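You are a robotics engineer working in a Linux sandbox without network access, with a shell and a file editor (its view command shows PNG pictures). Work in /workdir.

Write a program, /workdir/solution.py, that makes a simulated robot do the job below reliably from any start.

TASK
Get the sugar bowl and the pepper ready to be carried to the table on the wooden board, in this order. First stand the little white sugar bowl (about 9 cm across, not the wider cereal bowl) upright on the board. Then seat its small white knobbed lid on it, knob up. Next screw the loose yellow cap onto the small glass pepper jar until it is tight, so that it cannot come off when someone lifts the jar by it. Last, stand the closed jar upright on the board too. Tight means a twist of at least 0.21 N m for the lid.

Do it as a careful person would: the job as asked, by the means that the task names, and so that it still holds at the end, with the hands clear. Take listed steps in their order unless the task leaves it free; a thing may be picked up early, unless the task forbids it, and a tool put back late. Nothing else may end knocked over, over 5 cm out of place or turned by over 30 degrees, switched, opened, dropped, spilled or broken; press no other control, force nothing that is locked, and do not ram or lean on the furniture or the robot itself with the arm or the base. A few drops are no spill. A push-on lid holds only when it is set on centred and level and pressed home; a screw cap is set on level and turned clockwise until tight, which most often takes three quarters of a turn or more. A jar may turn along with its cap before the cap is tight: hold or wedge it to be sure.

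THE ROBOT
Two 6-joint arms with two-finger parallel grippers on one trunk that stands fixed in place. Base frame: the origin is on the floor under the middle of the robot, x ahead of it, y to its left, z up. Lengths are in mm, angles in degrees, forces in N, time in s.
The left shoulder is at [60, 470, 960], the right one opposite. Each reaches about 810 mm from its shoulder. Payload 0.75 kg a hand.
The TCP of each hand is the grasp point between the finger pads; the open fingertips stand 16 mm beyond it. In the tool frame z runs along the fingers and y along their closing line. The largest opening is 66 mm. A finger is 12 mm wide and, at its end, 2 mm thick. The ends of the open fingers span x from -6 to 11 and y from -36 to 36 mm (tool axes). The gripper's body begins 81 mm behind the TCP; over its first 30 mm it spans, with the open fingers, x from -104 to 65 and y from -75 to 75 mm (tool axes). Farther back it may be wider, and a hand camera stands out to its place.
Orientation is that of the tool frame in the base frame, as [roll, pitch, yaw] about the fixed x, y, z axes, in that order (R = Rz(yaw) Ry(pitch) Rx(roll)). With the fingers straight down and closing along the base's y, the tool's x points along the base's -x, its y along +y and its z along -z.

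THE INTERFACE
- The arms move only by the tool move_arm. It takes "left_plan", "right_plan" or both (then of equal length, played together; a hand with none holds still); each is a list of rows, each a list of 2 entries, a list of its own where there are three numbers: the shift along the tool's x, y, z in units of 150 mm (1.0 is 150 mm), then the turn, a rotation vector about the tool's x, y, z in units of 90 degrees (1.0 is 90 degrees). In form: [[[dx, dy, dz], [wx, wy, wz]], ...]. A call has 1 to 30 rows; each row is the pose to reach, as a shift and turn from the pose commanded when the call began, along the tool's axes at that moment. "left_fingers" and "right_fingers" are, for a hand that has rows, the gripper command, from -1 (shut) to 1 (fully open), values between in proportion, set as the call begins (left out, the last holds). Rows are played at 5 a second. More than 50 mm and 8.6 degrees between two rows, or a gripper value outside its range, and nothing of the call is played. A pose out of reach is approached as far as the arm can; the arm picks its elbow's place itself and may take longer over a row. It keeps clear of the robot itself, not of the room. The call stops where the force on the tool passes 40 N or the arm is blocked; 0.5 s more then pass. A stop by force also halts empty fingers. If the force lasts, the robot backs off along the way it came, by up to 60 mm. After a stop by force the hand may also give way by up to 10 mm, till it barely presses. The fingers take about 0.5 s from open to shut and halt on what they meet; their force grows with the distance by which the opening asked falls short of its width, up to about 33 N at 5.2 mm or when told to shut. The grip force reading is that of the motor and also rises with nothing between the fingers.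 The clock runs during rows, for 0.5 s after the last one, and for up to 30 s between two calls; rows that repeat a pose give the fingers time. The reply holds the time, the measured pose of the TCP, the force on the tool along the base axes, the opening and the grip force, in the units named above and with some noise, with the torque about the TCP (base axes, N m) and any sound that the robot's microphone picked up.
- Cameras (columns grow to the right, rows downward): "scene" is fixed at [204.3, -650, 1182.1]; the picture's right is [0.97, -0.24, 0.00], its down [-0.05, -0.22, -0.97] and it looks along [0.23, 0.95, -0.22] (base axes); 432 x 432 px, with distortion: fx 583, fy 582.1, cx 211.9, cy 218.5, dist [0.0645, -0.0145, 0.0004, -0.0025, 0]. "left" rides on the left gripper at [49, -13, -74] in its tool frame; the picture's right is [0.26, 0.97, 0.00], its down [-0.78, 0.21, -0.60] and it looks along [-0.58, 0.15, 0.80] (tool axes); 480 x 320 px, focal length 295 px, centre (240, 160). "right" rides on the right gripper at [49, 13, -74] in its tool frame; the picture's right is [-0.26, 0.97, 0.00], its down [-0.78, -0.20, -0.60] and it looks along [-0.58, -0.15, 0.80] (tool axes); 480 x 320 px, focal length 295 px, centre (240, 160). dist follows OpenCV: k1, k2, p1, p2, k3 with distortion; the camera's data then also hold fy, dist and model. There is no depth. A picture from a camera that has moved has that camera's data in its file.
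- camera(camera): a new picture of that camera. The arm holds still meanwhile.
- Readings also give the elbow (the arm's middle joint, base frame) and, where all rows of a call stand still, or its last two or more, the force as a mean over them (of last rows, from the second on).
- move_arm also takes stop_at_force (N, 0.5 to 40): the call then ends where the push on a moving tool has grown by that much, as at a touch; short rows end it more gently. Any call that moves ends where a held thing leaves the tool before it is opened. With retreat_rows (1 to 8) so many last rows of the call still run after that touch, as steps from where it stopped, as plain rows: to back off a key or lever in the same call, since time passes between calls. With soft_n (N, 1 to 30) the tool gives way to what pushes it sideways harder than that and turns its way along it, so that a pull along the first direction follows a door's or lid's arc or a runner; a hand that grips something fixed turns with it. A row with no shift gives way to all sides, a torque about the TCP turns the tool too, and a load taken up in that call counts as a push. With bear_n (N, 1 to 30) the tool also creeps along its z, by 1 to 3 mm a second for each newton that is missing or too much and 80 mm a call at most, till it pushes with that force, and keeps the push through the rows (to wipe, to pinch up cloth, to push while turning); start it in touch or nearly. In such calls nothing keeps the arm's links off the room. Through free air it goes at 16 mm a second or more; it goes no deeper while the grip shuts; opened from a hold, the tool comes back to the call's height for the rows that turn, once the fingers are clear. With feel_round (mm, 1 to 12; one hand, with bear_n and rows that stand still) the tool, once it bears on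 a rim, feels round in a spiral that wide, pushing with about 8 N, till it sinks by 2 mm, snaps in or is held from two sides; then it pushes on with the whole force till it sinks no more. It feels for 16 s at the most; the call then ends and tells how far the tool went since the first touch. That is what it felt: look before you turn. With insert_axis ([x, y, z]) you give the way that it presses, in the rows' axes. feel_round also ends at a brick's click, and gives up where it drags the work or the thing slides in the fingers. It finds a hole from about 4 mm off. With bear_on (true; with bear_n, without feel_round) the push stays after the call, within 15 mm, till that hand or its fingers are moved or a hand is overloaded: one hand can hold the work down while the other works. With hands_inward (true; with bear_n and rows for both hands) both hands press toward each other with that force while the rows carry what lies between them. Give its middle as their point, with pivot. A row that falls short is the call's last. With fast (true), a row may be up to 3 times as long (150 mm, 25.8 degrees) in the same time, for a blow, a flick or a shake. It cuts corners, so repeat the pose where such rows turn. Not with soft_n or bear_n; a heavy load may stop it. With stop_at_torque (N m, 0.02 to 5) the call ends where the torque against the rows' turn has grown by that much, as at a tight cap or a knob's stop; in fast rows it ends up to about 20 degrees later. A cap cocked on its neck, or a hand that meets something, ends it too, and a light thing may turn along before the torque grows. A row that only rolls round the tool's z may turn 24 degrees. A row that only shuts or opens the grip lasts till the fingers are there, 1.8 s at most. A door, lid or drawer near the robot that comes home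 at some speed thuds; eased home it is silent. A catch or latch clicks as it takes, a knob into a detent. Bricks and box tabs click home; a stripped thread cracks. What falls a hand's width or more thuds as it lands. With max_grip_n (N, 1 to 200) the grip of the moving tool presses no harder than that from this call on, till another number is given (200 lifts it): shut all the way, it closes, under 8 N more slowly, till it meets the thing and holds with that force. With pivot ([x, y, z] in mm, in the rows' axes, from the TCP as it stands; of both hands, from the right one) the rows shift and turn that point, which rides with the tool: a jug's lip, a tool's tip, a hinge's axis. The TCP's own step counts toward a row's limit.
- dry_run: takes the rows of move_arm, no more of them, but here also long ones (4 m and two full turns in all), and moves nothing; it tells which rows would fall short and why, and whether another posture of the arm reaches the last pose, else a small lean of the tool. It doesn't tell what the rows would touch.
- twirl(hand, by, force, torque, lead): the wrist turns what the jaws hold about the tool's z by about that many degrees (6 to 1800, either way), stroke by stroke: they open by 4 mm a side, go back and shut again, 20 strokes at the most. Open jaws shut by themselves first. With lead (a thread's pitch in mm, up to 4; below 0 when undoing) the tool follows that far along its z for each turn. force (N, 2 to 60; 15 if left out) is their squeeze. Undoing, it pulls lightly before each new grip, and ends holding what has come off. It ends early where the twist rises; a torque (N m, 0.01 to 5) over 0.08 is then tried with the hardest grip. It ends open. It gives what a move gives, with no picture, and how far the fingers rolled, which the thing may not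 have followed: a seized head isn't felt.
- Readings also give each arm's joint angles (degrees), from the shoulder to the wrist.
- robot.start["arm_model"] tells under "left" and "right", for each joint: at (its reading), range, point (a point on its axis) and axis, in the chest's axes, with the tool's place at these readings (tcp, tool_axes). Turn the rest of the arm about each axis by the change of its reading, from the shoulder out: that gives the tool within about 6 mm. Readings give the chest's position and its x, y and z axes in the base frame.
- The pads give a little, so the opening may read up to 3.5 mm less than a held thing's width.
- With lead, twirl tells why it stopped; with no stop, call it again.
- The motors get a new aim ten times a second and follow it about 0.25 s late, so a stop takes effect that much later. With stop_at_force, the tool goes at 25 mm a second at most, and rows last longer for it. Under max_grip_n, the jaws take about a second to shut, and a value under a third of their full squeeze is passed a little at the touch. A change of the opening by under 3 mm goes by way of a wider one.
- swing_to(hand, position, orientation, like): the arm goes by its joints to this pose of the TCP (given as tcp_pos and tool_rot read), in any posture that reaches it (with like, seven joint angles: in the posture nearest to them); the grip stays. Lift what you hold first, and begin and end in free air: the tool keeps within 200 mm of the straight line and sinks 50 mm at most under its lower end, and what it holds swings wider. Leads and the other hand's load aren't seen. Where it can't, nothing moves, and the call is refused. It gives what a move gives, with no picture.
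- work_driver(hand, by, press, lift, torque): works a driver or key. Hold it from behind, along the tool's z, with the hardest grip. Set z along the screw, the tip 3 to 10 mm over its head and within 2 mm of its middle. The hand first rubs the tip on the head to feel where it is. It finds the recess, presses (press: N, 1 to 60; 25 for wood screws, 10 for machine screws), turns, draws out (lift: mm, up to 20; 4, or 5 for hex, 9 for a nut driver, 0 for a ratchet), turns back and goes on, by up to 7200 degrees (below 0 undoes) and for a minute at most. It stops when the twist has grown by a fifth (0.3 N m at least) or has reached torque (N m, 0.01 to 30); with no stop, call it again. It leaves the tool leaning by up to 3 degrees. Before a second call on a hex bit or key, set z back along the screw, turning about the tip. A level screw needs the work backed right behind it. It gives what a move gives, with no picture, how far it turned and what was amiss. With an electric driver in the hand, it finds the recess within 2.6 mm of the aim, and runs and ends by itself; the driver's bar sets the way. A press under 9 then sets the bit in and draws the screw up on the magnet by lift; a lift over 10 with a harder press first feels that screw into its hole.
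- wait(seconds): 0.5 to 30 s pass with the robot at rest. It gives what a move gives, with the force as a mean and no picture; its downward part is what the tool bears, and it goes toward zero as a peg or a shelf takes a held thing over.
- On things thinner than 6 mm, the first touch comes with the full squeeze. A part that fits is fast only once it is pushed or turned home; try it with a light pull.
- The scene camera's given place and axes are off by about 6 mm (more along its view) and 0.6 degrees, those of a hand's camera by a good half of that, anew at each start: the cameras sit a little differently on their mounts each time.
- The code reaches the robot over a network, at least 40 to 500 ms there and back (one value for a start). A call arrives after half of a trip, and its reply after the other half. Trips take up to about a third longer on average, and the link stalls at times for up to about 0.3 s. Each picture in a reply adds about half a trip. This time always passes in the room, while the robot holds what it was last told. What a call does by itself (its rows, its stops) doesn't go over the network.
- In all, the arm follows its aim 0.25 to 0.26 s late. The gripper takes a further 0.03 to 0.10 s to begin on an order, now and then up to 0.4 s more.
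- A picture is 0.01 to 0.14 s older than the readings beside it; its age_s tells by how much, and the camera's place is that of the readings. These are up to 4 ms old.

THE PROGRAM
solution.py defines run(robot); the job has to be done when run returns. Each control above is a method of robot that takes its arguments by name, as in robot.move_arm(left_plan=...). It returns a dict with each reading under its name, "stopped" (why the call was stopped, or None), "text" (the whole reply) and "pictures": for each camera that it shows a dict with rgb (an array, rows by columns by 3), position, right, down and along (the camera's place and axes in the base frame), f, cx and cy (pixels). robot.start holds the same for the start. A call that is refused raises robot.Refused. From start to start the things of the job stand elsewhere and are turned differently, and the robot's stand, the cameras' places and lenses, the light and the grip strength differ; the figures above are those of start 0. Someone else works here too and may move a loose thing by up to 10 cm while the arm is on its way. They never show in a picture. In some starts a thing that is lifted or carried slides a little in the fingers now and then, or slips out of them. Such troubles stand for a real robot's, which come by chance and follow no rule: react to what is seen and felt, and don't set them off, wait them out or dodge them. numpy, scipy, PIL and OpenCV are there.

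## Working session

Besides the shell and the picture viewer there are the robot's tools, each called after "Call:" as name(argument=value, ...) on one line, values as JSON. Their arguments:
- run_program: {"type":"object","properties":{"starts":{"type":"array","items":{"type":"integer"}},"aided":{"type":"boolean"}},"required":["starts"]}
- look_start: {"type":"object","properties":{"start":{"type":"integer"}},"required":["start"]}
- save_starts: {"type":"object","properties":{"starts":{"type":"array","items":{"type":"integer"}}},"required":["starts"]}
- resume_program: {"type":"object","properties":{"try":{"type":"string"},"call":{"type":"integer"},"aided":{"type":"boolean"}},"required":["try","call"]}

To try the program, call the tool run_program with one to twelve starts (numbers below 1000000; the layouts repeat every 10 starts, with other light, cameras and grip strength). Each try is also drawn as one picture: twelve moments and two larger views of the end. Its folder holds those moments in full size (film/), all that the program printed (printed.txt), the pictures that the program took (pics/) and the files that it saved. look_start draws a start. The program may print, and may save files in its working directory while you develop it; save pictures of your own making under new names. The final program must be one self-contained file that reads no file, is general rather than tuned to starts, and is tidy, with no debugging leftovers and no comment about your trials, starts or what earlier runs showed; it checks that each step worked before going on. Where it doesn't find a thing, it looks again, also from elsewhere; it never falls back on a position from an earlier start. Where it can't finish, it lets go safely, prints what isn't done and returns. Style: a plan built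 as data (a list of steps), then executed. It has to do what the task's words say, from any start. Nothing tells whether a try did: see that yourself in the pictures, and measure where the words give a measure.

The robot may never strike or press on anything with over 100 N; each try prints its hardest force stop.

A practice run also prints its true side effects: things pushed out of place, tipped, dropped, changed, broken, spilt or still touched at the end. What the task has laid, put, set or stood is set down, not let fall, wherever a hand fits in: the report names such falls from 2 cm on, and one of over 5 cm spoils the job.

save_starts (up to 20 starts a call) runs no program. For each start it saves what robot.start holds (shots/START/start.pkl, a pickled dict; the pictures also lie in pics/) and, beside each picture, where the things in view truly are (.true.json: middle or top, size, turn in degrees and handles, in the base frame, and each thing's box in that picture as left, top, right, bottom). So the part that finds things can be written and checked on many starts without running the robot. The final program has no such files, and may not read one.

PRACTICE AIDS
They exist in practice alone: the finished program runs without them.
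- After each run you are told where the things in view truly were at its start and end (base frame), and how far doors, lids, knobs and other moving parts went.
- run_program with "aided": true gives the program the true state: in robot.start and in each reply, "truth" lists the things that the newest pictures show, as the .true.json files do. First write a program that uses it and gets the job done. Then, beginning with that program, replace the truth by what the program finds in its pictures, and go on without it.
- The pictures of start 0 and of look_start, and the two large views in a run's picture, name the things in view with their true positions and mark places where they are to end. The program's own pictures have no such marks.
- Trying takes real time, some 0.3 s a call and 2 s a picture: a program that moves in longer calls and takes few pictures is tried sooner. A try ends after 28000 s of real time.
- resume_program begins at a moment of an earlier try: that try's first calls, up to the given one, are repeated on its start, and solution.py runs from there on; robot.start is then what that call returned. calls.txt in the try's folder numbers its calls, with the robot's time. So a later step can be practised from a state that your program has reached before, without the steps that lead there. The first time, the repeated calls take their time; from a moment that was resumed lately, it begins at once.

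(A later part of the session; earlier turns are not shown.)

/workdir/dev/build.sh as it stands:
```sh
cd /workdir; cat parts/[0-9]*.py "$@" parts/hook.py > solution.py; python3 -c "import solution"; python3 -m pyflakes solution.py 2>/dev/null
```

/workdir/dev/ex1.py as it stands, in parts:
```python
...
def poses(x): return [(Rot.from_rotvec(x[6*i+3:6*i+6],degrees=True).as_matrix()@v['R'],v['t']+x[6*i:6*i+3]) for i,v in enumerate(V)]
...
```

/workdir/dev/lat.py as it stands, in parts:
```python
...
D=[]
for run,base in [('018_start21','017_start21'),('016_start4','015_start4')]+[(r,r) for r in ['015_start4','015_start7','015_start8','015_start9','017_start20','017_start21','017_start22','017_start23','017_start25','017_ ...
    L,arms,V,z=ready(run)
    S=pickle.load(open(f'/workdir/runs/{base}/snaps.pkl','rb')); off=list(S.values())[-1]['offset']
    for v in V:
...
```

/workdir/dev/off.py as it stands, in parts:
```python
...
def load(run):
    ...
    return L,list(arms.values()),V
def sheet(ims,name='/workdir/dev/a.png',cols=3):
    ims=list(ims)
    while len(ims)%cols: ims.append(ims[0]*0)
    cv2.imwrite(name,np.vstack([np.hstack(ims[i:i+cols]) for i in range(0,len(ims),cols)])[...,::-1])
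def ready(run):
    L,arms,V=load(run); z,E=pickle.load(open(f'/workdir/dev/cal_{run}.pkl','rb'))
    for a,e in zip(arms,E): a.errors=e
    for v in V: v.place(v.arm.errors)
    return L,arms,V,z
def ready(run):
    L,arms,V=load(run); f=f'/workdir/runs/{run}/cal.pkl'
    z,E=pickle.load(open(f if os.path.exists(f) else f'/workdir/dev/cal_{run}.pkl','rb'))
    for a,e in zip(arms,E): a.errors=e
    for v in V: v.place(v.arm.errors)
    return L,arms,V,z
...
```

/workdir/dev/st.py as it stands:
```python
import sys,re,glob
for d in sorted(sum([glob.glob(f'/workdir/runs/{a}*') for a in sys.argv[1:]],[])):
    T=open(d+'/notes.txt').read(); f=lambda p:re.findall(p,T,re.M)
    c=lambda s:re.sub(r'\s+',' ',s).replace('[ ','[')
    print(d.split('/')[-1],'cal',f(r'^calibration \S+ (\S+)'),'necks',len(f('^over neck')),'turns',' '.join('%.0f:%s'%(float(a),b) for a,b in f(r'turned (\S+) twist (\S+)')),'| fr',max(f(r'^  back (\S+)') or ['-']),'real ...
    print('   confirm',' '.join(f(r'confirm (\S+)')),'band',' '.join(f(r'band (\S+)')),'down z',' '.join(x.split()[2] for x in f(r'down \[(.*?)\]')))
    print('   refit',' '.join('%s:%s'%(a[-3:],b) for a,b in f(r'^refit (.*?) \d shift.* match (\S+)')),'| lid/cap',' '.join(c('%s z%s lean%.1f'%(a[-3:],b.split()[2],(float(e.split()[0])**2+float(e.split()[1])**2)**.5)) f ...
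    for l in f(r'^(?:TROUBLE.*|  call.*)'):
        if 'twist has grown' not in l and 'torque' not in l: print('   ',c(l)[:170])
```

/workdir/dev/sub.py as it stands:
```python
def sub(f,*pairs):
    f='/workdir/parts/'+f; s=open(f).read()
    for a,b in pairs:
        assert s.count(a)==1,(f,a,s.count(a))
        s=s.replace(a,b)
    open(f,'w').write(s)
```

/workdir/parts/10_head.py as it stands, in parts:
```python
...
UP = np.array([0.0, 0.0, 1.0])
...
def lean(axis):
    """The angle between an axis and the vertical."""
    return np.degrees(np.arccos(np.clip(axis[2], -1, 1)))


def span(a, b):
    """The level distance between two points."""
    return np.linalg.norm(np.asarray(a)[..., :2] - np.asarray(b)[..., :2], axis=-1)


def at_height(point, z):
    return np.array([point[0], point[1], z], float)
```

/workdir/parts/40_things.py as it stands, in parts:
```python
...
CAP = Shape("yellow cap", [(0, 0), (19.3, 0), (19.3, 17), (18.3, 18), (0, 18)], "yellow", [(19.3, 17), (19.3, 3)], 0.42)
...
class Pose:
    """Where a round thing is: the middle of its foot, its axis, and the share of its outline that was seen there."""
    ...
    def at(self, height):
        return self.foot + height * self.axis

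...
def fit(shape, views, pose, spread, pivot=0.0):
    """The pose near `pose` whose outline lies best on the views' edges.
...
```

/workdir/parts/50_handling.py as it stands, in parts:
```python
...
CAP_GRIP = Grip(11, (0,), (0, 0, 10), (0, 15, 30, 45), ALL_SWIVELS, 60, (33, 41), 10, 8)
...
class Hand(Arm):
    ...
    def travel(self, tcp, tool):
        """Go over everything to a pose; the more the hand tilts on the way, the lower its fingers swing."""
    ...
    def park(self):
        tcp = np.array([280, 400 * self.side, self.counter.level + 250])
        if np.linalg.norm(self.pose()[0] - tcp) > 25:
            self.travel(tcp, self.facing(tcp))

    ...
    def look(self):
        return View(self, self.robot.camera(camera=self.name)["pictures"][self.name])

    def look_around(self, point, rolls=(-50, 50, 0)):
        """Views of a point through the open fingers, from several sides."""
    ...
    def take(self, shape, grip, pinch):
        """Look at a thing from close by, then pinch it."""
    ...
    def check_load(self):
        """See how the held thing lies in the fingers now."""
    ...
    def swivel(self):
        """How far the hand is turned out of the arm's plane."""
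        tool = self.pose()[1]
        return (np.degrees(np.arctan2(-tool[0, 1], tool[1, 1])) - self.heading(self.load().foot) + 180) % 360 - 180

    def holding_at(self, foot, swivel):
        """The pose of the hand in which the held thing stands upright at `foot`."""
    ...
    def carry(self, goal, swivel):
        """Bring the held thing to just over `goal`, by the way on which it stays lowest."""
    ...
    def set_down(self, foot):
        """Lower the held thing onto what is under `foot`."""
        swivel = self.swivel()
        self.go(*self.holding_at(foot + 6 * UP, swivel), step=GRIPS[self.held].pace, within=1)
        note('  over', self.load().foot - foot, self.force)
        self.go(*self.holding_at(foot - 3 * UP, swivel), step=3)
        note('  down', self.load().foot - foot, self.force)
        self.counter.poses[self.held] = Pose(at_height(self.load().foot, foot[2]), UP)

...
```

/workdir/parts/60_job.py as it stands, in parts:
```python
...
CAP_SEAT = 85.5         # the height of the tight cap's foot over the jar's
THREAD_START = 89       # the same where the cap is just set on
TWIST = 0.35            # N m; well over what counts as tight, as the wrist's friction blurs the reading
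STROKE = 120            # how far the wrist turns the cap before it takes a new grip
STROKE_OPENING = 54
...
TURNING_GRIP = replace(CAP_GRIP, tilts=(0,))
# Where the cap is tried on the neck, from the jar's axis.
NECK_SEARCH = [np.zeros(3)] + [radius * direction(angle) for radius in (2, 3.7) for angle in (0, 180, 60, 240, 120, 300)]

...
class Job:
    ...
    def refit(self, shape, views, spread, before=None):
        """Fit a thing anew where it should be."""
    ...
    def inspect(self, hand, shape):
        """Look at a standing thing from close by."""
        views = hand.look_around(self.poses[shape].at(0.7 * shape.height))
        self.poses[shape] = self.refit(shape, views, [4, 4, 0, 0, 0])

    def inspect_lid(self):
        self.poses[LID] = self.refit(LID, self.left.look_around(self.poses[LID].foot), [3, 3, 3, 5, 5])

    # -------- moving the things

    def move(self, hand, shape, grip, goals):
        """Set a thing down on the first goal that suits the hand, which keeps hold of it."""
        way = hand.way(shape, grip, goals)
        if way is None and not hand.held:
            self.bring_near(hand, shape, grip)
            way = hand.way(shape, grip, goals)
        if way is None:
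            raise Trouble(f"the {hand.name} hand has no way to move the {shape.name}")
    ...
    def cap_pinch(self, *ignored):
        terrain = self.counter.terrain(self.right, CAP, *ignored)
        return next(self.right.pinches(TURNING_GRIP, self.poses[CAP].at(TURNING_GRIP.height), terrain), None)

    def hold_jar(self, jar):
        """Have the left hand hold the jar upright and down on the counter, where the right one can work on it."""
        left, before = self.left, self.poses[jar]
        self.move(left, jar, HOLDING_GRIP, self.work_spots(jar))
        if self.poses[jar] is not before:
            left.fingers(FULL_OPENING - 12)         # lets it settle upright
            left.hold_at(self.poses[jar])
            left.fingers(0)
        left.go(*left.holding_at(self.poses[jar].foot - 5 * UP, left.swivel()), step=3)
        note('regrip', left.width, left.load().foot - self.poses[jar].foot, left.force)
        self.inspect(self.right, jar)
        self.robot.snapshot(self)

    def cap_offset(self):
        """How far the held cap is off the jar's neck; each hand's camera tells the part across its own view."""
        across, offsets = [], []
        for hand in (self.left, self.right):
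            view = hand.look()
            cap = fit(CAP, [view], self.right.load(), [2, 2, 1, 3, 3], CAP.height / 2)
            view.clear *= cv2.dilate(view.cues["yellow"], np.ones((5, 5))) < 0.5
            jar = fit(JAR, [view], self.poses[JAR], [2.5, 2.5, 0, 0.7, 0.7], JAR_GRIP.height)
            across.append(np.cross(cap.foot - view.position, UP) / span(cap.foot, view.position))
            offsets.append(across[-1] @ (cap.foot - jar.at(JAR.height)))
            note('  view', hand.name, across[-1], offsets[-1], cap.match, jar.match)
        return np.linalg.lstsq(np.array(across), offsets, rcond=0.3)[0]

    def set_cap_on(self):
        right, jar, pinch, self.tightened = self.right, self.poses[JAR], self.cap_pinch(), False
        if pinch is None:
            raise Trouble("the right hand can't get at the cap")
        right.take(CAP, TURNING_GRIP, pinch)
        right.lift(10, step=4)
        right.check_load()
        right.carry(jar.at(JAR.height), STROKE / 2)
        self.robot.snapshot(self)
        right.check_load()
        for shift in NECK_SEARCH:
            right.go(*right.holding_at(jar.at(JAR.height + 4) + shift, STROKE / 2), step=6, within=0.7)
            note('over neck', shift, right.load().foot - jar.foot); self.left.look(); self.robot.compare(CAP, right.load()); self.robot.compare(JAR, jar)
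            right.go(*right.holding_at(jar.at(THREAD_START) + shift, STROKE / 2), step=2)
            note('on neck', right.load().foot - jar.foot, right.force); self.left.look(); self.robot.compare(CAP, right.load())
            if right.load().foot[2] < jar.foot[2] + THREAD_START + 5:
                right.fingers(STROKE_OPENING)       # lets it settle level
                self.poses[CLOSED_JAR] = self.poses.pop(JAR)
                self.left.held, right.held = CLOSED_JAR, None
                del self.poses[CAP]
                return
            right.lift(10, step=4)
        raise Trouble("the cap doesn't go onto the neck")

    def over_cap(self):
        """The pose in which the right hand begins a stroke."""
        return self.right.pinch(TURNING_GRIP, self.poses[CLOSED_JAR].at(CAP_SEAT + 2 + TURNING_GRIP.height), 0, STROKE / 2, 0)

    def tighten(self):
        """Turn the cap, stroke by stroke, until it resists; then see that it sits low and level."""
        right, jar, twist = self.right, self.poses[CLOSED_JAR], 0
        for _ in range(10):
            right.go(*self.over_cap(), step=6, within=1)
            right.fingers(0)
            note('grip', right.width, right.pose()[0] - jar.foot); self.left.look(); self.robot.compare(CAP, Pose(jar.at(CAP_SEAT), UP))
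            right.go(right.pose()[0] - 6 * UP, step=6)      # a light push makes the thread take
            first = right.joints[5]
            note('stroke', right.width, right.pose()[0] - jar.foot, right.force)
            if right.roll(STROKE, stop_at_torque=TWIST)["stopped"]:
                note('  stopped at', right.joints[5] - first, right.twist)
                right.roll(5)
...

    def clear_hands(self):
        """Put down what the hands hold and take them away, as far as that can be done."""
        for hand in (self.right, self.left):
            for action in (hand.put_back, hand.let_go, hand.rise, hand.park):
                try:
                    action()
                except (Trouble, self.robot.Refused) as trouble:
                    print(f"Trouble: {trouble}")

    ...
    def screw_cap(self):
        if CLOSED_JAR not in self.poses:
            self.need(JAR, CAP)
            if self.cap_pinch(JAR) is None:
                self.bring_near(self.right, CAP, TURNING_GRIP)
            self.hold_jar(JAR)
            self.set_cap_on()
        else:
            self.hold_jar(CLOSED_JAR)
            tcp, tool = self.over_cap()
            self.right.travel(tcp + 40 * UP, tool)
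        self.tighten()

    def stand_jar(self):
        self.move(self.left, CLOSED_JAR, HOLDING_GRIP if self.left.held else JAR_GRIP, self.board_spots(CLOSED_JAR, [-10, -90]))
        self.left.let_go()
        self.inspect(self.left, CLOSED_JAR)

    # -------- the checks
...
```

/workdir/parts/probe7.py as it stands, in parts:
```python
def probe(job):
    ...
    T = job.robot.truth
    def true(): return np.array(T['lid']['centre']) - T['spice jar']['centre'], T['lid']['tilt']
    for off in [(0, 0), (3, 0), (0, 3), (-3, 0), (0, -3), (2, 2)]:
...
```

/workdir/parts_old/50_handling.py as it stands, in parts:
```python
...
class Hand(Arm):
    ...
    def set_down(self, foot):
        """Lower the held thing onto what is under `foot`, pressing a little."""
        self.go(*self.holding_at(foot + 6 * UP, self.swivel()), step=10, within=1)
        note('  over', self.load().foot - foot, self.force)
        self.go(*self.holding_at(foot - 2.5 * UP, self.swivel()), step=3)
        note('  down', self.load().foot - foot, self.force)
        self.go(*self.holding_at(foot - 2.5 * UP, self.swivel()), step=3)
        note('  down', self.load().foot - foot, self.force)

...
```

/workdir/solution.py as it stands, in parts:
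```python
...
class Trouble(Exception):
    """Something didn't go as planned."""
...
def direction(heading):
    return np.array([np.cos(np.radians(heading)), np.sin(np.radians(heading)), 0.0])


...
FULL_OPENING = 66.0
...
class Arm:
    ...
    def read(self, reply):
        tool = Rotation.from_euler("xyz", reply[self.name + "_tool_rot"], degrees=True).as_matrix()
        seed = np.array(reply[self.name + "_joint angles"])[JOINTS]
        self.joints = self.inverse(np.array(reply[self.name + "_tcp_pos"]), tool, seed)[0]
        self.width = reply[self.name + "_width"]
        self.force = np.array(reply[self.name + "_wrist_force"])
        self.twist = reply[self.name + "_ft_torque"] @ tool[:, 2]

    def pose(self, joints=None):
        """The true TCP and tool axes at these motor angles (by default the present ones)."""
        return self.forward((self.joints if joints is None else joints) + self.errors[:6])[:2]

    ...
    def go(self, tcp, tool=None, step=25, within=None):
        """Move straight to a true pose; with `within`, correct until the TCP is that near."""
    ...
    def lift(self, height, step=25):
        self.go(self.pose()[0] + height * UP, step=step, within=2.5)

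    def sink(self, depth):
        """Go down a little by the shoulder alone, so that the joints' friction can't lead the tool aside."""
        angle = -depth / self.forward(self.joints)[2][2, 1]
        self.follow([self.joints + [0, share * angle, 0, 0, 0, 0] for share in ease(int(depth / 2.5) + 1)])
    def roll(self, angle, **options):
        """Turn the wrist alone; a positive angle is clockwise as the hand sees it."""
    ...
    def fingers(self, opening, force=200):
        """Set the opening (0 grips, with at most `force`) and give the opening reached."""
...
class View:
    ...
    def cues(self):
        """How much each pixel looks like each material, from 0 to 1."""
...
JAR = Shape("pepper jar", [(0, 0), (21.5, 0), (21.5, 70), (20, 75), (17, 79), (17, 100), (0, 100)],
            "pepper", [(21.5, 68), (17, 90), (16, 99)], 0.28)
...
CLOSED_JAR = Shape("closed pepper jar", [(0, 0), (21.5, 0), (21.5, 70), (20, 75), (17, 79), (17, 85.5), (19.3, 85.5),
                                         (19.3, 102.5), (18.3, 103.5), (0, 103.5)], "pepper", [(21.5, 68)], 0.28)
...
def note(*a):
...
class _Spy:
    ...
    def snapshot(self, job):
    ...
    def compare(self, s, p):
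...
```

```bash
cd /workdir && cat > /tmp/a.py <<'EOF'
import sys; sys.path.insert(0,'/workdir/dev')
from off import *
rng=np.random.default_rng(0); R=[]
for run,base in [('016_start4','015_start4')]+[(r,r) for r in ['015_start4','015_start7','015_start8','015_start9','017_start20','017_start21','017_start22','017_start23','017_start25','017_start26']]:
    L,arms,V,z=ready(run)
    S=pickle.load(open(f'/workdir/runs/{base}/snaps.pkl','rb')); off=list(S.values())[-1]['offset']; out=[]
    for v in V:
        c,j=v.truth.get('lid'),v.truth.get('spice jar')
        if v.arm.name!='left' or v.opening>45 or v.opening<38 or not c or not j or not 940<=c['centre'][2]<956 or j['centre'][2]>905 or span(c['centre'],j['centre'])>7: continue
        foot=at_height(np.array(j['centre'])+off+rng.normal(size=3),z)
        cap=fit(CAP,[v],Pose(foot+CAP_SEAT*UP,UP),[2,2,3,8,8],9)
        out.append(f"{c['centre'][2]-900:.0f}/{c['tilt']}:{lean(cap.axis):.0f},{cap.match:.2f},{cap.at(9)[2]-z-50:.0f}")
    print(run,' '.join(out))
EOF
python3 /tmp/a.py
```

```text
016_start4 51/29:18,0.30,47 48/0:8,0.50,47 51/15:17,0.50,50 48/1:6,0.46,46 48/1:3,0.46,45 48/1:5,0.47,46
015_start4 49/7:8,0.50,47 49/6:1,0.41,48 50/1:4,0.39,48 50/1:3,0.49,49 47/1:5,0.49,45 45/1:5,0.49,43 45/0:7,0.40,44
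015_start7 50/18:13,0.45,50 50/14:6,0.42,49 47/1:1,0.49,46 45/1:5,0.42,45 45/1:7,0.42,45
015_start8 51/2:4,0.54,45 46/1:3,0.47,43 45/0:5,0.47,42 45/0:13,0.24,50 45/0:10,0.26,51
015_start9 48/4:6,0.50,48 46/0:12,0.46,47 47/1:13,0.42,48 46/1:11,0.47,45
017_start20 52/0:11,0.41,44 48/0:13,0.46,46 46/0:11,0.40,46 46/0:6,0.47,45 45/0:7,0.36,46 45/0:2,0.50,45 45/0:7,0.19,41
017_start21 50/4:8,0.26,37 48/0:17,0.50,47 46/0:10,0.49,45 46/0:15,0.53,46 45/0:8,0.51,45 45/0:8,0.54,45 45/0:4,0.51,45
017_start22 48/1:2,0.41,44 48/1:1,0.40,44 46/0:1,0.41,43 46/1:1,0.50,43 45/1:2,0.42,42 45/1:1,0.47,42 45/1:4,0.36,46
017_start23 55/13:9,0.41,53 52/21:15,0.35,50 49/21:12,0.39,47 48/1:4,0.47,46 46/1:1,0.46,44 47/1:1,0.55,44 45/1:4,0.50,44 46/0:2,0.55,44 45/0:1,0.42,43
017_start25 49/2:2,0.46,46 48/1:3,0.49,46 46/1:2,0.40,45 46/0:4,0.46,46 45/1:3,0.44,44 45/0:2,0.50,43 45/0:4,0.44,44
017_start26 55/13:3,0.35,52 50/12:9,0.45,48 48/1:2,0.47,46 46/1:3,0.53,45 46/1:3,0.54,45 45/1:1,0.41,44 45/1:7,0.50,44 45/1:2,0.54,44
```

```bash
cd /workdir && python3 - <<'EOF'
import sys; sys.path.insert(0,'dev')
from sub import sub
s=open('parts/60_job.py').read()
a=s.index("    def set_cap_on(self):"); b=s.index("    def clear_hands(self):")
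s=s[:a]+'''    def set_cap_on(self):
        right, jar, pinch = self.right, self.poses[JAR], self.cap_pinch()
        if pinch is None:
            raise Trouble("the right hand can't get at the cap")
        self.tightened = False
        right.take(CAP, TURNING_GRIP, pinch)
        right.lift(10, step=4)
        right.check_load()
        right.carry(jar.at(JAR.height), 0)
        self.robot.snapshot(self)
        right.check_load()
        for shift in NECK_SEARCH:
            self.centre_cap(shift)
            right.sink(right.load().foot[2] - jar.foot[2] - THREAD_START + 2)
            note('on neck', right.load().foot - jar.foot, right.force); self.left.look(); self.robot.compare(CAP, right.load())
            if right.load().foot[2] < jar.foot[2] + THREAD_START + 5:
                self.poses[CLOSED_JAR] = Pose(at_height(right.load().foot, jar.foot[2]), UP)
                del self.poses[JAR], self.poses[CAP]
                self.left.held, right.held = CLOSED_JAR, None
                right.fingers(STROKE_OPENING)       # lets it settle level
                return
            right.lift(8, step=4)
        raise Trouble("the cap doesn't go onto the neck")

    def centre_cap(self, shift):
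        """Bring the held cap to just over the neck, as the cameras see it, and aside by `shift`."""
        right, jar = self.right, self.poses[JAR]
        for _ in range(3):
            right.go(*right.holding_at(jar.at(JAR.height + 4) + shift, 0), step=6, within=0.7)
            offset = self.cap_offset()
            jar.foot = at_height(right.load().foot - offset, jar.foot[2])
            note('over neck', shift, 'offset', offset); self.robot.compare(CAP, right.load()); self.robot.compare(JAR, jar)
            if span(offset, shift) < 1:
                break

    def over_cap(self):
        """The pose in which the right hand begins a stroke."""
        return self.right.pinch(TURNING_GRIP, self.poses[CLOSED_JAR].at(CAP_SEAT + 2 + TURNING_GRIP.height), 0, STROKE / 2, 0)

    def stroke(self):
        """Turn the cap as far as the wrist goes or the cap allows; gives the angle and the twist at its end."""
        right = self.right
        right.go(*self.over_cap(), step=6, within=1)
        right.fingers(0)
        note('grip', right.width); self.left.look(); self.robot.compare(CAP, Pose(self.poses[CLOSED_JAR].at(CAP_SEAT), UP))
        if not CAP_GRIP.widths[0] < right.width < CAP_GRIP.widths[1]:
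            raise Trouble("the cap isn't on the jar")
        right.sink(5)       # a light push makes the thread take
        first = right.joints[5]
        if right.roll(STROKE, stop_at_torque=TWIST)["stopped"]:
            note('  stopped at', right.joints[5] - first, right.twist)
            right.roll(5)
        angle, twist = right.joints[5] - first, -right.twist
        note('  turned', angle, 'twist', twist, right.pose()[0] - self.poses[CLOSED_JAR].foot); self.left.look(); self.robot.compare(CAP, Pose(self.poses[CLOSED_JAR].at(CAP_SEAT), UP)); self.robot.compare(JAR, self.poses[CLOSED_JAR])
        right.fingers(STROKE_OPENING)
        right.roll(-max(angle, 15))
        note('  back', right.twist)
        return angle, twist - right.twist       # the way back shows the wrist's own friction

    def tighten(self):
        """Turn the cap until it resists. A cocked one resists early, but settles when it is let go."""
        turned = resisted = 0
        for _ in range(10):
            angle, twist = self.stroke()
            turned, resisted = turned + angle, resisted + 1 if twist > TWIST else 0
            self.tightened = resisted >= (1 if turned > 200 else 2)
            if self.tightened:
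                break
        self.right.lift(30)
        self.right.fingers(FULL_OPENING)
        self.right.park()

'''+s[b:]
open('parts/60_job.py','w').write(s)
sub('60_job.py',
('''            view.clear *= cv2.dilate(view.cues["yellow"], np.ones((5, 5))) < 0.5
''',''),
("NECK_SEARCH = [np.zeros(3)] + [radius * direction(angle) for radius in (2, 3.7) for angle in (0, 180, 60, 240, 120, 300)]",
 "NECK_SEARCH = [np.zeros(3)] * 2 + [1.8 * direction(angle) for angle in (0, 180, 60, 240, 120, 300)]"),
('''        left.go(*left.holding_at(self.poses[jar].foot - 5 * UP, left.swivel()), step=3)
        note('regrip', left.width, left.load().foot - self.poses[jar].foot, left.force)
        self.inspect(self.right, jar)
''','''        left.sink(4)
        note('regrip', left.width, left.load().foot - self.poses[jar].foot, left.force); self.robot.compare(jar, left.load())
        self.poses[jar] = Pose(at_height(left.load().foot, self.poses[jar].foot[2]), UP)
'''),
('''    # -------- moving the things
''','''    def inspect_jar(self):
        """See that the closed jar stands, with its cap low and level."""
        views = self.left.look_around(self.poses[CLOSED_JAR].at(CAP_SEAT))
        self.poses[CLOSED_JAR] = jar = self.refit(CLOSED_JAR, views, [4, 4, 0, 0, 0])
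        cap = self.refit(CAP, views, [2, 2, 3, 4, 4], Pose(jar.at(CAP_SEAT), UP))
        self.tightened &= cap.foot[2] < jar.foot[2] + CAP_SEAT + 4 and lean(cap.axis) < 5

    # -------- moving the things
'''),
("        self.inspect(self.left, CLOSED_JAR)\n","        self.inspect_jar()\n"),
('''            self.right.travel(tcp + 40 * UP, tool)
''','''            self.right.travel(tcp + 40 * UP, tool)
            self.right.fingers(STROKE_OPENING)
'''))
sub('50_handling.py',("        self.go(*self.holding_at(foot - 3 * UP, swivel), step=3)\n","        self.sink(9)\n"),
('''        swivel = self.swivel()
        self.go(*self.holding_at(foot + 6 * UP, swivel)''','''        self.go(*self.holding_at(foot + 6 * UP, self.swivel())'''))
EOF
sh dev/build.sh; python3 -c "import ast;ast.parse(open('/workdir/solution.py').read())"
```

```text
(no output)
```

Call:
run_program(starts=[31,34,37,38,39,42], aided=true)

```text
start 31: the program ran to its end; ended at 445 s after 249 calls; force stops 0; side effects: none; picture: runs/019_start31/film.png
truly, at the start (base frame, mm): sugar bowl middle [500.0, -50.0, 882.0], turned 90.0 degrees; chopping board top [435.0, 200.0, 872.0], turned 90.0 degrees; sugar bowl lid middle [348.0, -55.0, 868.0], turned -118.0 degrees; spice jar middle [435.0, -162.0, 900.0], turned -63.0 degrees; lid middle [430.0, -240.0, 859.0], turned 90.0 degrees; wooden board middle [435.0, 200.0, 861.0], turned 90.0 degrees; spoon middle [600.0, -180.0, 859.0], turned 94.0 degrees; cereal bowl middle [640.0, 40.0, 884.0], turned -90.0 degrees; kitchen scale tare button middle [624.0, 205.0, 869.0], slid to -0.0 (shut 0.0, open 2.0); top bench drawer middle [511.0, 79.0, 706.0], slid to 0.0 (shut 0.0, open 400.0); rice cooker heat dial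 middle [713.0, -180.0, 902.0], turned to 210.0 degrees (shut 210.0, open 0.0)
truly, at the end (base frame, mm): sugar bowl middle [465.0, 270.0, 904.0], turned 116.0 degrees; sugar bowl lid middle [467.0, 270.0, 948.0], turned -83.0 degrees; spice jar middle [416.0, 113.0, 922.0], turned -60.0 degrees; lid middle [416.0, 113.0, 967.0], turned -161.0 degrees; wooden board middle [435.0, 200.0, 861.0], turned 90.0 degrees; lid middle [650.0, 435.0, 1014.0], turned -90.0 degrees; rice jar middle [650.0, 435.0, 934.0], turned -90.0 degrees; mug middle [650.0, -400.0, 897.0], turned 150.0 degrees
truly, parts that move: kitchen scale tare button slides from 0 (shut) to 2 (open) mm: -0 at the start, -0 to -0 on the way, -0 at the end; top bench drawer slides from 0 (shut) to 400 (open) mm: 0 at the start, 0 to 0 on the way, 0 at the end; rice cooker heat dial turns from 210 (shut) to 0 (open) degrees: 210 at the start, 210 to 210 on the way, 210 at the end; middle bench drawer slides from 0 (shut) to 400 (open) mm: 0 at the start, 0 to 0 on the way, 0 at the end
Done.

start 34: the program ran to its end; ended at 755 s after 434 calls; force stops 0; side effects: none; picture: runs/019_start34/film.png
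truly, at the start (base frame, mm): sugar bowl middle [439.0, 51.0, 882.0], turned 2.0 degrees; chopping board top [435.0, 300.0, 872.0], turned 90.0 degrees; sugar bowl lid middle [331.0, 40.0, 868.0], turned 6.0 degrees; spice jar middle [345.0, -81.0, 900.0], turned 143.0 degrees; wooden board middle [435.0, 300.0, 861.0], turned 90.0 degrees; lid middle [430.0, -140.0, 859.0], turned 90.0 degrees; kitchen scale tare button middle [624.0, 305.0, 869.0], slid to -0.0 (shut 0.0, open 2.0); cereal bowl middle [640.0, 140.0, 884.0], turned -90.0 degrees; rice jar middle [650.0, 535.0, 934.0], turned -90.0 degrees; kitchen scale middle [710.0, 360.0, 859.0], turned -90.0 degrees; spoon middle [600.0, -80.0, 859.0], turned 94.0 degrees; top bench drawer middle [511.0, 179.0, 706.0], slid to 0.0 (shut 0.0, open 400.0)
truly, at the end (base frame, mm): sugar bowl middle [462.0, 360.0, 904.0], turned 36.0 degrees; chopping board top [435.0, 300.0, 872.0], turned 90.0 degrees; sugar bowl lid middle [462.0, 360.0, 948.0], turned 48.0 degrees; spice jar middle [379.0, -92.0, 900.0], turned 68.0 degrees; wooden board middle [435.0, 300.0, 861.0], turned 90.0 degrees; lid middle [379.0, -92.0, 945.0], turned 85.0 degrees; tongs middle [596.0, -514.0, 865.0], turned 90.0 degrees; kitchen scale tare button middle [624.0, 305.0, 869.0], slid to -0.0 (shut 0.0, open 2.0); rice jar middle [650.0, 535.0, 934.0], turned -90.0 degrees; mug middle [650.0, -300.0, 897.0], turned 150.0 degrees
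truly, parts that move: kitchen scale tare button slides from 0 (shut) to 2 (open) mm: -0 at the start, -0 to -0 on the way, -0 at the end; top bench drawer slides from 0 (shut) to 400 (open) mm: 0 at the start, 0 to 0 on the way, 0 at the end; rice cooker heat dial turns from 210 (shut) to 0 (open) degrees: 210 at the start, 210 to 210 on the way, 210 at the end; toaster cancel button slides from 0 (shut) to 2 (open) mm: -0 at the start, -0 to -0 on the way, -0 at the end
Trouble: the cap isn't on the jar
Trouble: the sugar bowl's lid wasn't found
Trouble: the sugar bowl's lid wasn't found
Trouble: the cap isn't on the jar
Trouble: the sugar bowl's lid wasn't found
Not done: seat the lid on the sugar bowl; screw the cap tight onto the pepper jar; stand the pepper jar on the board

start 37: the program ran to its end; ended at 541 s after 250 calls; force stops 0; side effects: none; picture: runs/019_start37/film.png
truly, at the start (base frame, mm): sugar bowl middle [482.0, 58.0, 882.0], turned 5.0 degrees; chopping board top [435.0, 300.0, 872.0], turned 90.0 degrees; sugar bowl lid middle [351.0, 49.0, 868.0], turned 14.0 degrees; spice jar middle [462.0, -73.0, 900.0], turned 21.0 degrees; lid middle [430.0, -140.0, 859.0], turned 90.0 degrees; wooden board middle [435.0, 300.0, 861.0], turned 90.0 degrees; spoon middle [600.0, -80.0, 859.0], turned 94.0 degrees; cereal bowl middle [640.0, 140.0, 884.0], turned -90.0 degrees; kitchen scale tare button middle [624.0, 305.0, 869.0], slid to -0.0 (shut 0.0, open 2.0)
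truly, at the end (base frame, mm): sugar bowl middle [458.0, 360.0, 904.0], turned 40.0 degrees; chopping board top [435.0, 300.0, 872.0], turned 90.0 degrees; sugar bowl lid middle [457.0, 360.0, 948.0], turned 56.0 degrees; spice jar middle [427.0, 212.0, 922.0], turned 37.0 degrees; lid middle [427.0, 212.0, 966.0], turned 123.0 degrees; wooden board middle [435.0, 300.0, 861.0], turned 90.0 degrees; tongs middle [595.0, -514.0, 865.0], turned 90.0 degrees; kitchen scale tare button middle [624.0, 305.0, 869.0], slid to -0.0 (shut 0.0, open 2.0); rice jar middle [650.0, 535.0, 934.0], turned -90.0 degrees; mug middle [650.0, -300.0, 897.0], turned 150.0 degrees
truly, parts that move: kitchen scale tare button slides from 0 (shut) to 2 (open) mm: -0 at the start, -0 to -0 on the way, -0 at the end; rice cooker heat dial turns from 210 (shut) to 0 (open) degrees: 210 at the start, 210 to 210 on the way, 210 at the end; top bench drawer slides from 0 (shut) to 400 (open) mm: 0 at the start, 0 to 0 on the way, 0 at the end
Trouble: the sugar bowl isn't where it was
Done.

start 38: the program ran to its end; ended at 915 s after 559 calls; force stops 0; side effects: none; picture: runs/019_start38/film.png
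truly, at the start (base frame, mm): sugar bowl middle [453.0, -2.0, 882.0], turned -26.0 degrees; chopping board top [416.0, 369.0, 872.0], turned -87.0 degrees; sugar bowl lid middle [331.0, -11.0, 868.0], turned 1.0 degrees; spice jar middle [463.0, -118.0, 900.0], turned 137.0 degrees; lid middle [430.0, -190.0, 859.0], turned 90.0 degrees; wooden board middle [416.0, 369.0, 861.0], turned -87.0 degrees; spoon middle [600.0, -130.0, 859.0], turned 94.0 degrees; kitchen scale tare button middle [624.0, 255.0, 869.0], slid to -0.0 (shut 0.0, open 2.0); cereal bowl middle [640.0, 90.0, 884.0], turned -90.0 degrees
truly, at the end (base frame, mm): sugar bowl middle [447.0, 439.0, 904.0], turned 7.0 degrees; chopping board top [416.0, 369.0, 872.0], turned -87.0 degrees; sugar bowl lid middle [447.0, 438.0, 948.0], turned 61.0 degrees; spice jar middle [394.0, 253.0, 922.0], turned 159.0 degrees; lid middle [394.0, 253.0, 966.0], turned 156.0 degrees; wooden board middle [416.0, 369.0, 861.0], turned -87.0 degrees; rice jar middle [650.0, 485.0, 934.0], turned -90.0 degrees; tongs middle [596.0, -564.0, 865.0], turned 90.0 degrees; kitchen scale tare button middle [624.0, 255.0, 869.0], slid to -0.0 (shut 0.0, open 2.0); mug middle [650.0, -350.0, 897.0], turned 150.0 degrees
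truly, parts that move: kitchen scale tare button slides from 0 (shut) to 2 (open) mm: -0 at the start, -0 to -0 on the way, -0 at the end; top bench drawer slides from 0 (shut) to 400 (open) mm: 0 at the start, 0 to 0 on the way, 0 at the end; rice cooker heat dial turns from 210 (shut) to 0 (open) degrees: 210 at the start, 210 to 210 on the way, 210 at the end; lunch box catch turns from 0 (shut) to 90 (open) degrees: 0 at the start, 0 to 0 on the way, 0 at the end
Trouble: the left hand was stopped in row 17 (left hand): the held thing left t
Trouble: the cap doesn't go onto the neck
Done.

start 39: the program ran to its end; ended at 463 s after 253 calls; force stops 0; side effects: none; picture: runs/019_start39/film.png
truly, at the start (base frame, mm): sugar bowl middle [477.0, -110.0, 882.0], turned 88.0 degrees; chopping board top [435.0, 250.0, 872.0], turned 90.0 degrees; sugar bowl lid middle [362.0, -38.0, 868.0], turned 173.0 degrees; spice jar middle [367.0, -178.0, 900.0], turned -32.0 degrees; lid middle [430.0, -190.0, 859.0], turned 90.0 degrees; wooden board middle [435.0, 250.0, 861.0], turned 90.0 degrees; spoon middle [600.0, -130.0, 859.0], turned 94.0 degrees; mug middle [650.0, -350.0, 897.0], turned 150.0 degrees; rice cooker heat dial middle [713.0, -130.0, 902.0], turned to 210.0 degrees (shut 210.0, open 0.0); cereal bowl middle [640.0, 90.0, 884.0], turned -90.0 degrees; top bench drawer middle [511.0, 129.0, 706.0], slid to 0.0 (shut 0.0, open 400.0); kitchen scale tare button middle [624.0, 255.0, 869.0], slid to -0.0 (shut 0.0, open 2.0)
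truly, at the end (base frame, mm): sugar bowl middle [468.0, 313.0, 904.0], turned 116.0 degrees; chopping board top [435.0, 250.0, 872.0], turned 90.0 degrees; sugar bowl lid middle [467.0, 314.0, 948.0], turned -149.0 degrees; spice jar middle [417.0, 160.0, 922.0], turned -20.0 degrees; lid middle [417.0, 160.0, 966.0], turned 125.0 degrees; wooden board middle [435.0, 250.0, 861.0], turned 90.0 degrees; lid middle [650.0, 485.0, 1014.0], turned -90.0 degrees; rice jar middle [650.0, 485.0, 934.0], turned -90.0 degrees; tongs middle [595.0, -564.0, 865.0], turned 90.0 degrees; mug middle [650.0, -350.0, 897.0], turned 150.0 degrees; kitchen scale tare button middle [624.0, 255.0, 869.0], slid to -0.0 (shut 0.0, open 2.0)
truly, parts that move: rice cooker heat dial turns from 210 (shut) to 0 (open) degrees: 210 at the start, 210 to 210 on the way, 210 at the end; top bench drawer slides from 0 (shut) to 400 (open) mm: 0 at the start, 0 to 0 on the way, 0 at the end; kitchen scale tare button slides from 0 (shut) to 2 (open) mm: -0 at the start, -0 to -0 on the way, -0 at the end; toaster cancel button slides from 0 (shut) to 2 (open) mm: -0 at the start, -0 to -0 on the way, -0 at the end
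Done.

start 42: the program ran to its end; ended at 727 s after 335 calls; force stops 0; side effects: spice jar tipped; picture: runs/019_start42/film.png
truly, at the start (base frame, mm): sugar bowl middle [448.0, -17.0, 882.0], turned -91.0 degrees; chopping board top [435.0, 250.0, 872.0], turned 90.0 degrees; sugar bowl lid middle [344.0, -11.0, 868.0], turned 178.0 degrees; spice jar middle [386.0, -121.0, 900.0], turned 119.0 degrees; lid middle [430.0, -190.0, 859.0], turned 90.0 degrees; wooden board middle [435.0, 250.0, 861.0], turned 90.0 degrees; spoon middle [600.0, -130.0, 859.0], turned 94.0 degrees; cereal bowl middle [640.0, 90.0, 884.0], turned -90.0 degrees; top bench drawer middle [511.0, 129.0, 706.0], slid to 0.0 (shut 0.0, open 400.0); kitchen scale tare button middle [624.0, 255.0, 869.0], slid to -0.0 (shut 0.0, open 2.0)
truly, at the end (base frame, mm): sugar bowl middle [468.0, 318.0, 904.0], turned -58.0 degrees; chopping board top [435.0, 250.0, 872.0], turned 90.0 degrees; sugar bowl lid middle [469.0, 318.0, 948.0], turned -143.0 degrees; spice jar middle [439.0, 137.0, 894.0], turned 48.0 degrees; wooden board middle [435.0, 250.0, 861.0], turned 90.0 degrees; lid middle [406.0, 167.0, 894.0], turned 48.0 degrees; rice jar middle [650.0, 485.0, 934.0], turned -90.0 degrees; tongs middle [596.0, -564.0, 865.0], turned 90.0 degrees; mug middle [650.0, -350.0, 897.0], turned 150.0 degrees; kitchen scale tare button middle [624.0, 255.0, 869.0], slid to -0.0 (shut 0.0, open 2.0)
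truly, parts that move: top bench drawer slides from 0 (shut) to 400 (open) mm: 0 at the start, 0 to 0 on the way, 0 at the end; kitchen scale tare button slides from 0 (shut) to 2 (open) mm: -0 at the start, -0 to -0 on the way, -0 at the end; rice cooker heat dial turns from 210 (shut) to 0 (open) degrees: 210 at the start, 210 to 210 on the way, 210 at the end
Trouble: the closed pepper jar isn't where it should be
Trouble: the sugar bowl's lid wasn't found
Trouble: the pepper jar wasn't found
Trouble: the pepper jar wasn't found
Trouble: the sugar bowl's lid wasn't found
Not done: seat the lid on the sugar bowl; screw the cap tight onto the pepper jar; stand the pepper jar on the board
```

```bash
cd /workdir && sed -i "s/'necks',len(f('^over neck'))/'necks',len(f('^on neck')),len(f('^over neck'))/" dev/st.py && python3 dev/st.py 019
```

```text
019_start31 cal ['0.16'] necks 1 3 turns 120:0.06 120:0.09 32:0.37 9:0.41 | fr 0.05 real ['818']
   confirm 0.85 0.82 0.89 0.81 0.93 0.9 band 0.69 0.98 0.66 0.98 down z 1.5 2.8 0.2 4.3
   refit owl:0.59 lid:0.63 jar:0.64 cap:0.85 lid:0.63 | lid/cap lid z1.2 lean1.2 cap z-1.1 lean0.3 lid z0.1 lean1.0
019_start34 cal ['0.19'] necks 5 7 turns 119:0.11 120:0.08 76:0.38 5:0.4 23:0.31 8:0.34 33:0.25 | fr 0.07 real ['1504']
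   confirm 0.64 0.51 0.85 0.95 0.84 0.88 band 0.89 0.97 0.89 0.98 0.92 0.97 0.93 1.0 down z 1.7 5.7 0.2
   refit owl:0.55 lid:0.7 | lid/cap lid z2.7 lean1.0
    TROUBLE the cap isn't on the jar
    TROUBLE the sugar bowl's lid wasn't found
    TROUBLE the sugar bowl's lid wasn't found
    TROUBLE the cap isn't on the jar
    TROUBLE the sugar bowl's lid wasn't found
019_start37 cal ['0.15'] necks 1 1 turns 120:0.1 120:0.09 34:0.61 | fr 0.06 real ['1024']
   confirm 0.35 0.23 0.63 0.62 0.84 0.9 0.71 0.68 band 0.82 0.99 0.88 0.99 down z 0.3 4.6 -0.9 -0.5
   refit owl:0.59 lid:0.79 jar:0.64 cap:0.81 lid:0.83 | lid/cap lid z1.4 lean0.6 cap z-0.5 lean0.5 lid z-0.5 lean0.5
    TROUBLE the sugar bowl isn't where it was
019_start38 cal ['0.29'] necks 16 24 turns 120:0.1 120:0.1 48:0.81 | fr 0.03 real ['2125']
   confirm 0.79 0.75 0.68 0.71 0.9 0.88 0.91 0.86 0.89 0.88 band 1.0 0.98 1.0 0.88 1.0 0.92 0.99 0.93 down z 6.6 0.5 6.7 -1.5 0.6
   refit owl:0.62 lid:0.77 jar:0.49 cap:0.77 lid:0.79 | lid/cap lid z1.7 lean1.1 cap z-1.7 lean0.4 lid z0.5 lean1.1
     call 47 move_arm ['stopped in row 17 (left hand): the held thing left the tool; the commanded pose is now the measured one']
    TROUBLE the left hand was stopped in row 17 (left hand): the held thing left the tool; the commanded pose is now the measured one
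    TROUBLE the cap doesn't go onto the neck
019_start39 cal ['0.14'] necks 4 5 turns 120:0.08 120:0.06 44:0.48 | fr 0.04 real ['876']
   confirm 0.79 0.72 0.93 0.86 0.85 0.75 band 0.75 0.96 0.78 0.98 down z 4.8 5. 0.4 1.9
   refit owl:0.57 lid:0.78 jar:0.72 cap:0.77 lid:0.77 | lid/cap lid z1.8 lean0.8 cap z-0.9 lean0.8 lid z0.3 lean0.8
     call 95 move_arm ["left hand out of reach, approached as far as the arm can: row 1 (row 1: the arm can't take that pose from this posture; short by 0.0 mm and 3.0 degree
019_start42 cal ['0.19'] necks 2 2 turns 120:0.12 120:0.07 53:0.6 | fr 0.07 real ['1326']
   confirm 0.72 0.63 0.92 0.92 0.86 0.9 band 0.79 0.97 0.75 0.97 down z 2. 2.8 2.3
   refit owl:0.58 lid:0.73 jar:0.19 | lid/cap lid z2.2 lean0.6
    TROUBLE the closed pepper jar isn't where it should be
    TROUBLE the sugar bowl's lid wasn't found
    TROUBLE the pepper jar wasn't found
    TROUBLE the pepper jar wasn't found
    TROUBLE the sugar bowl's lid wasn't found
```

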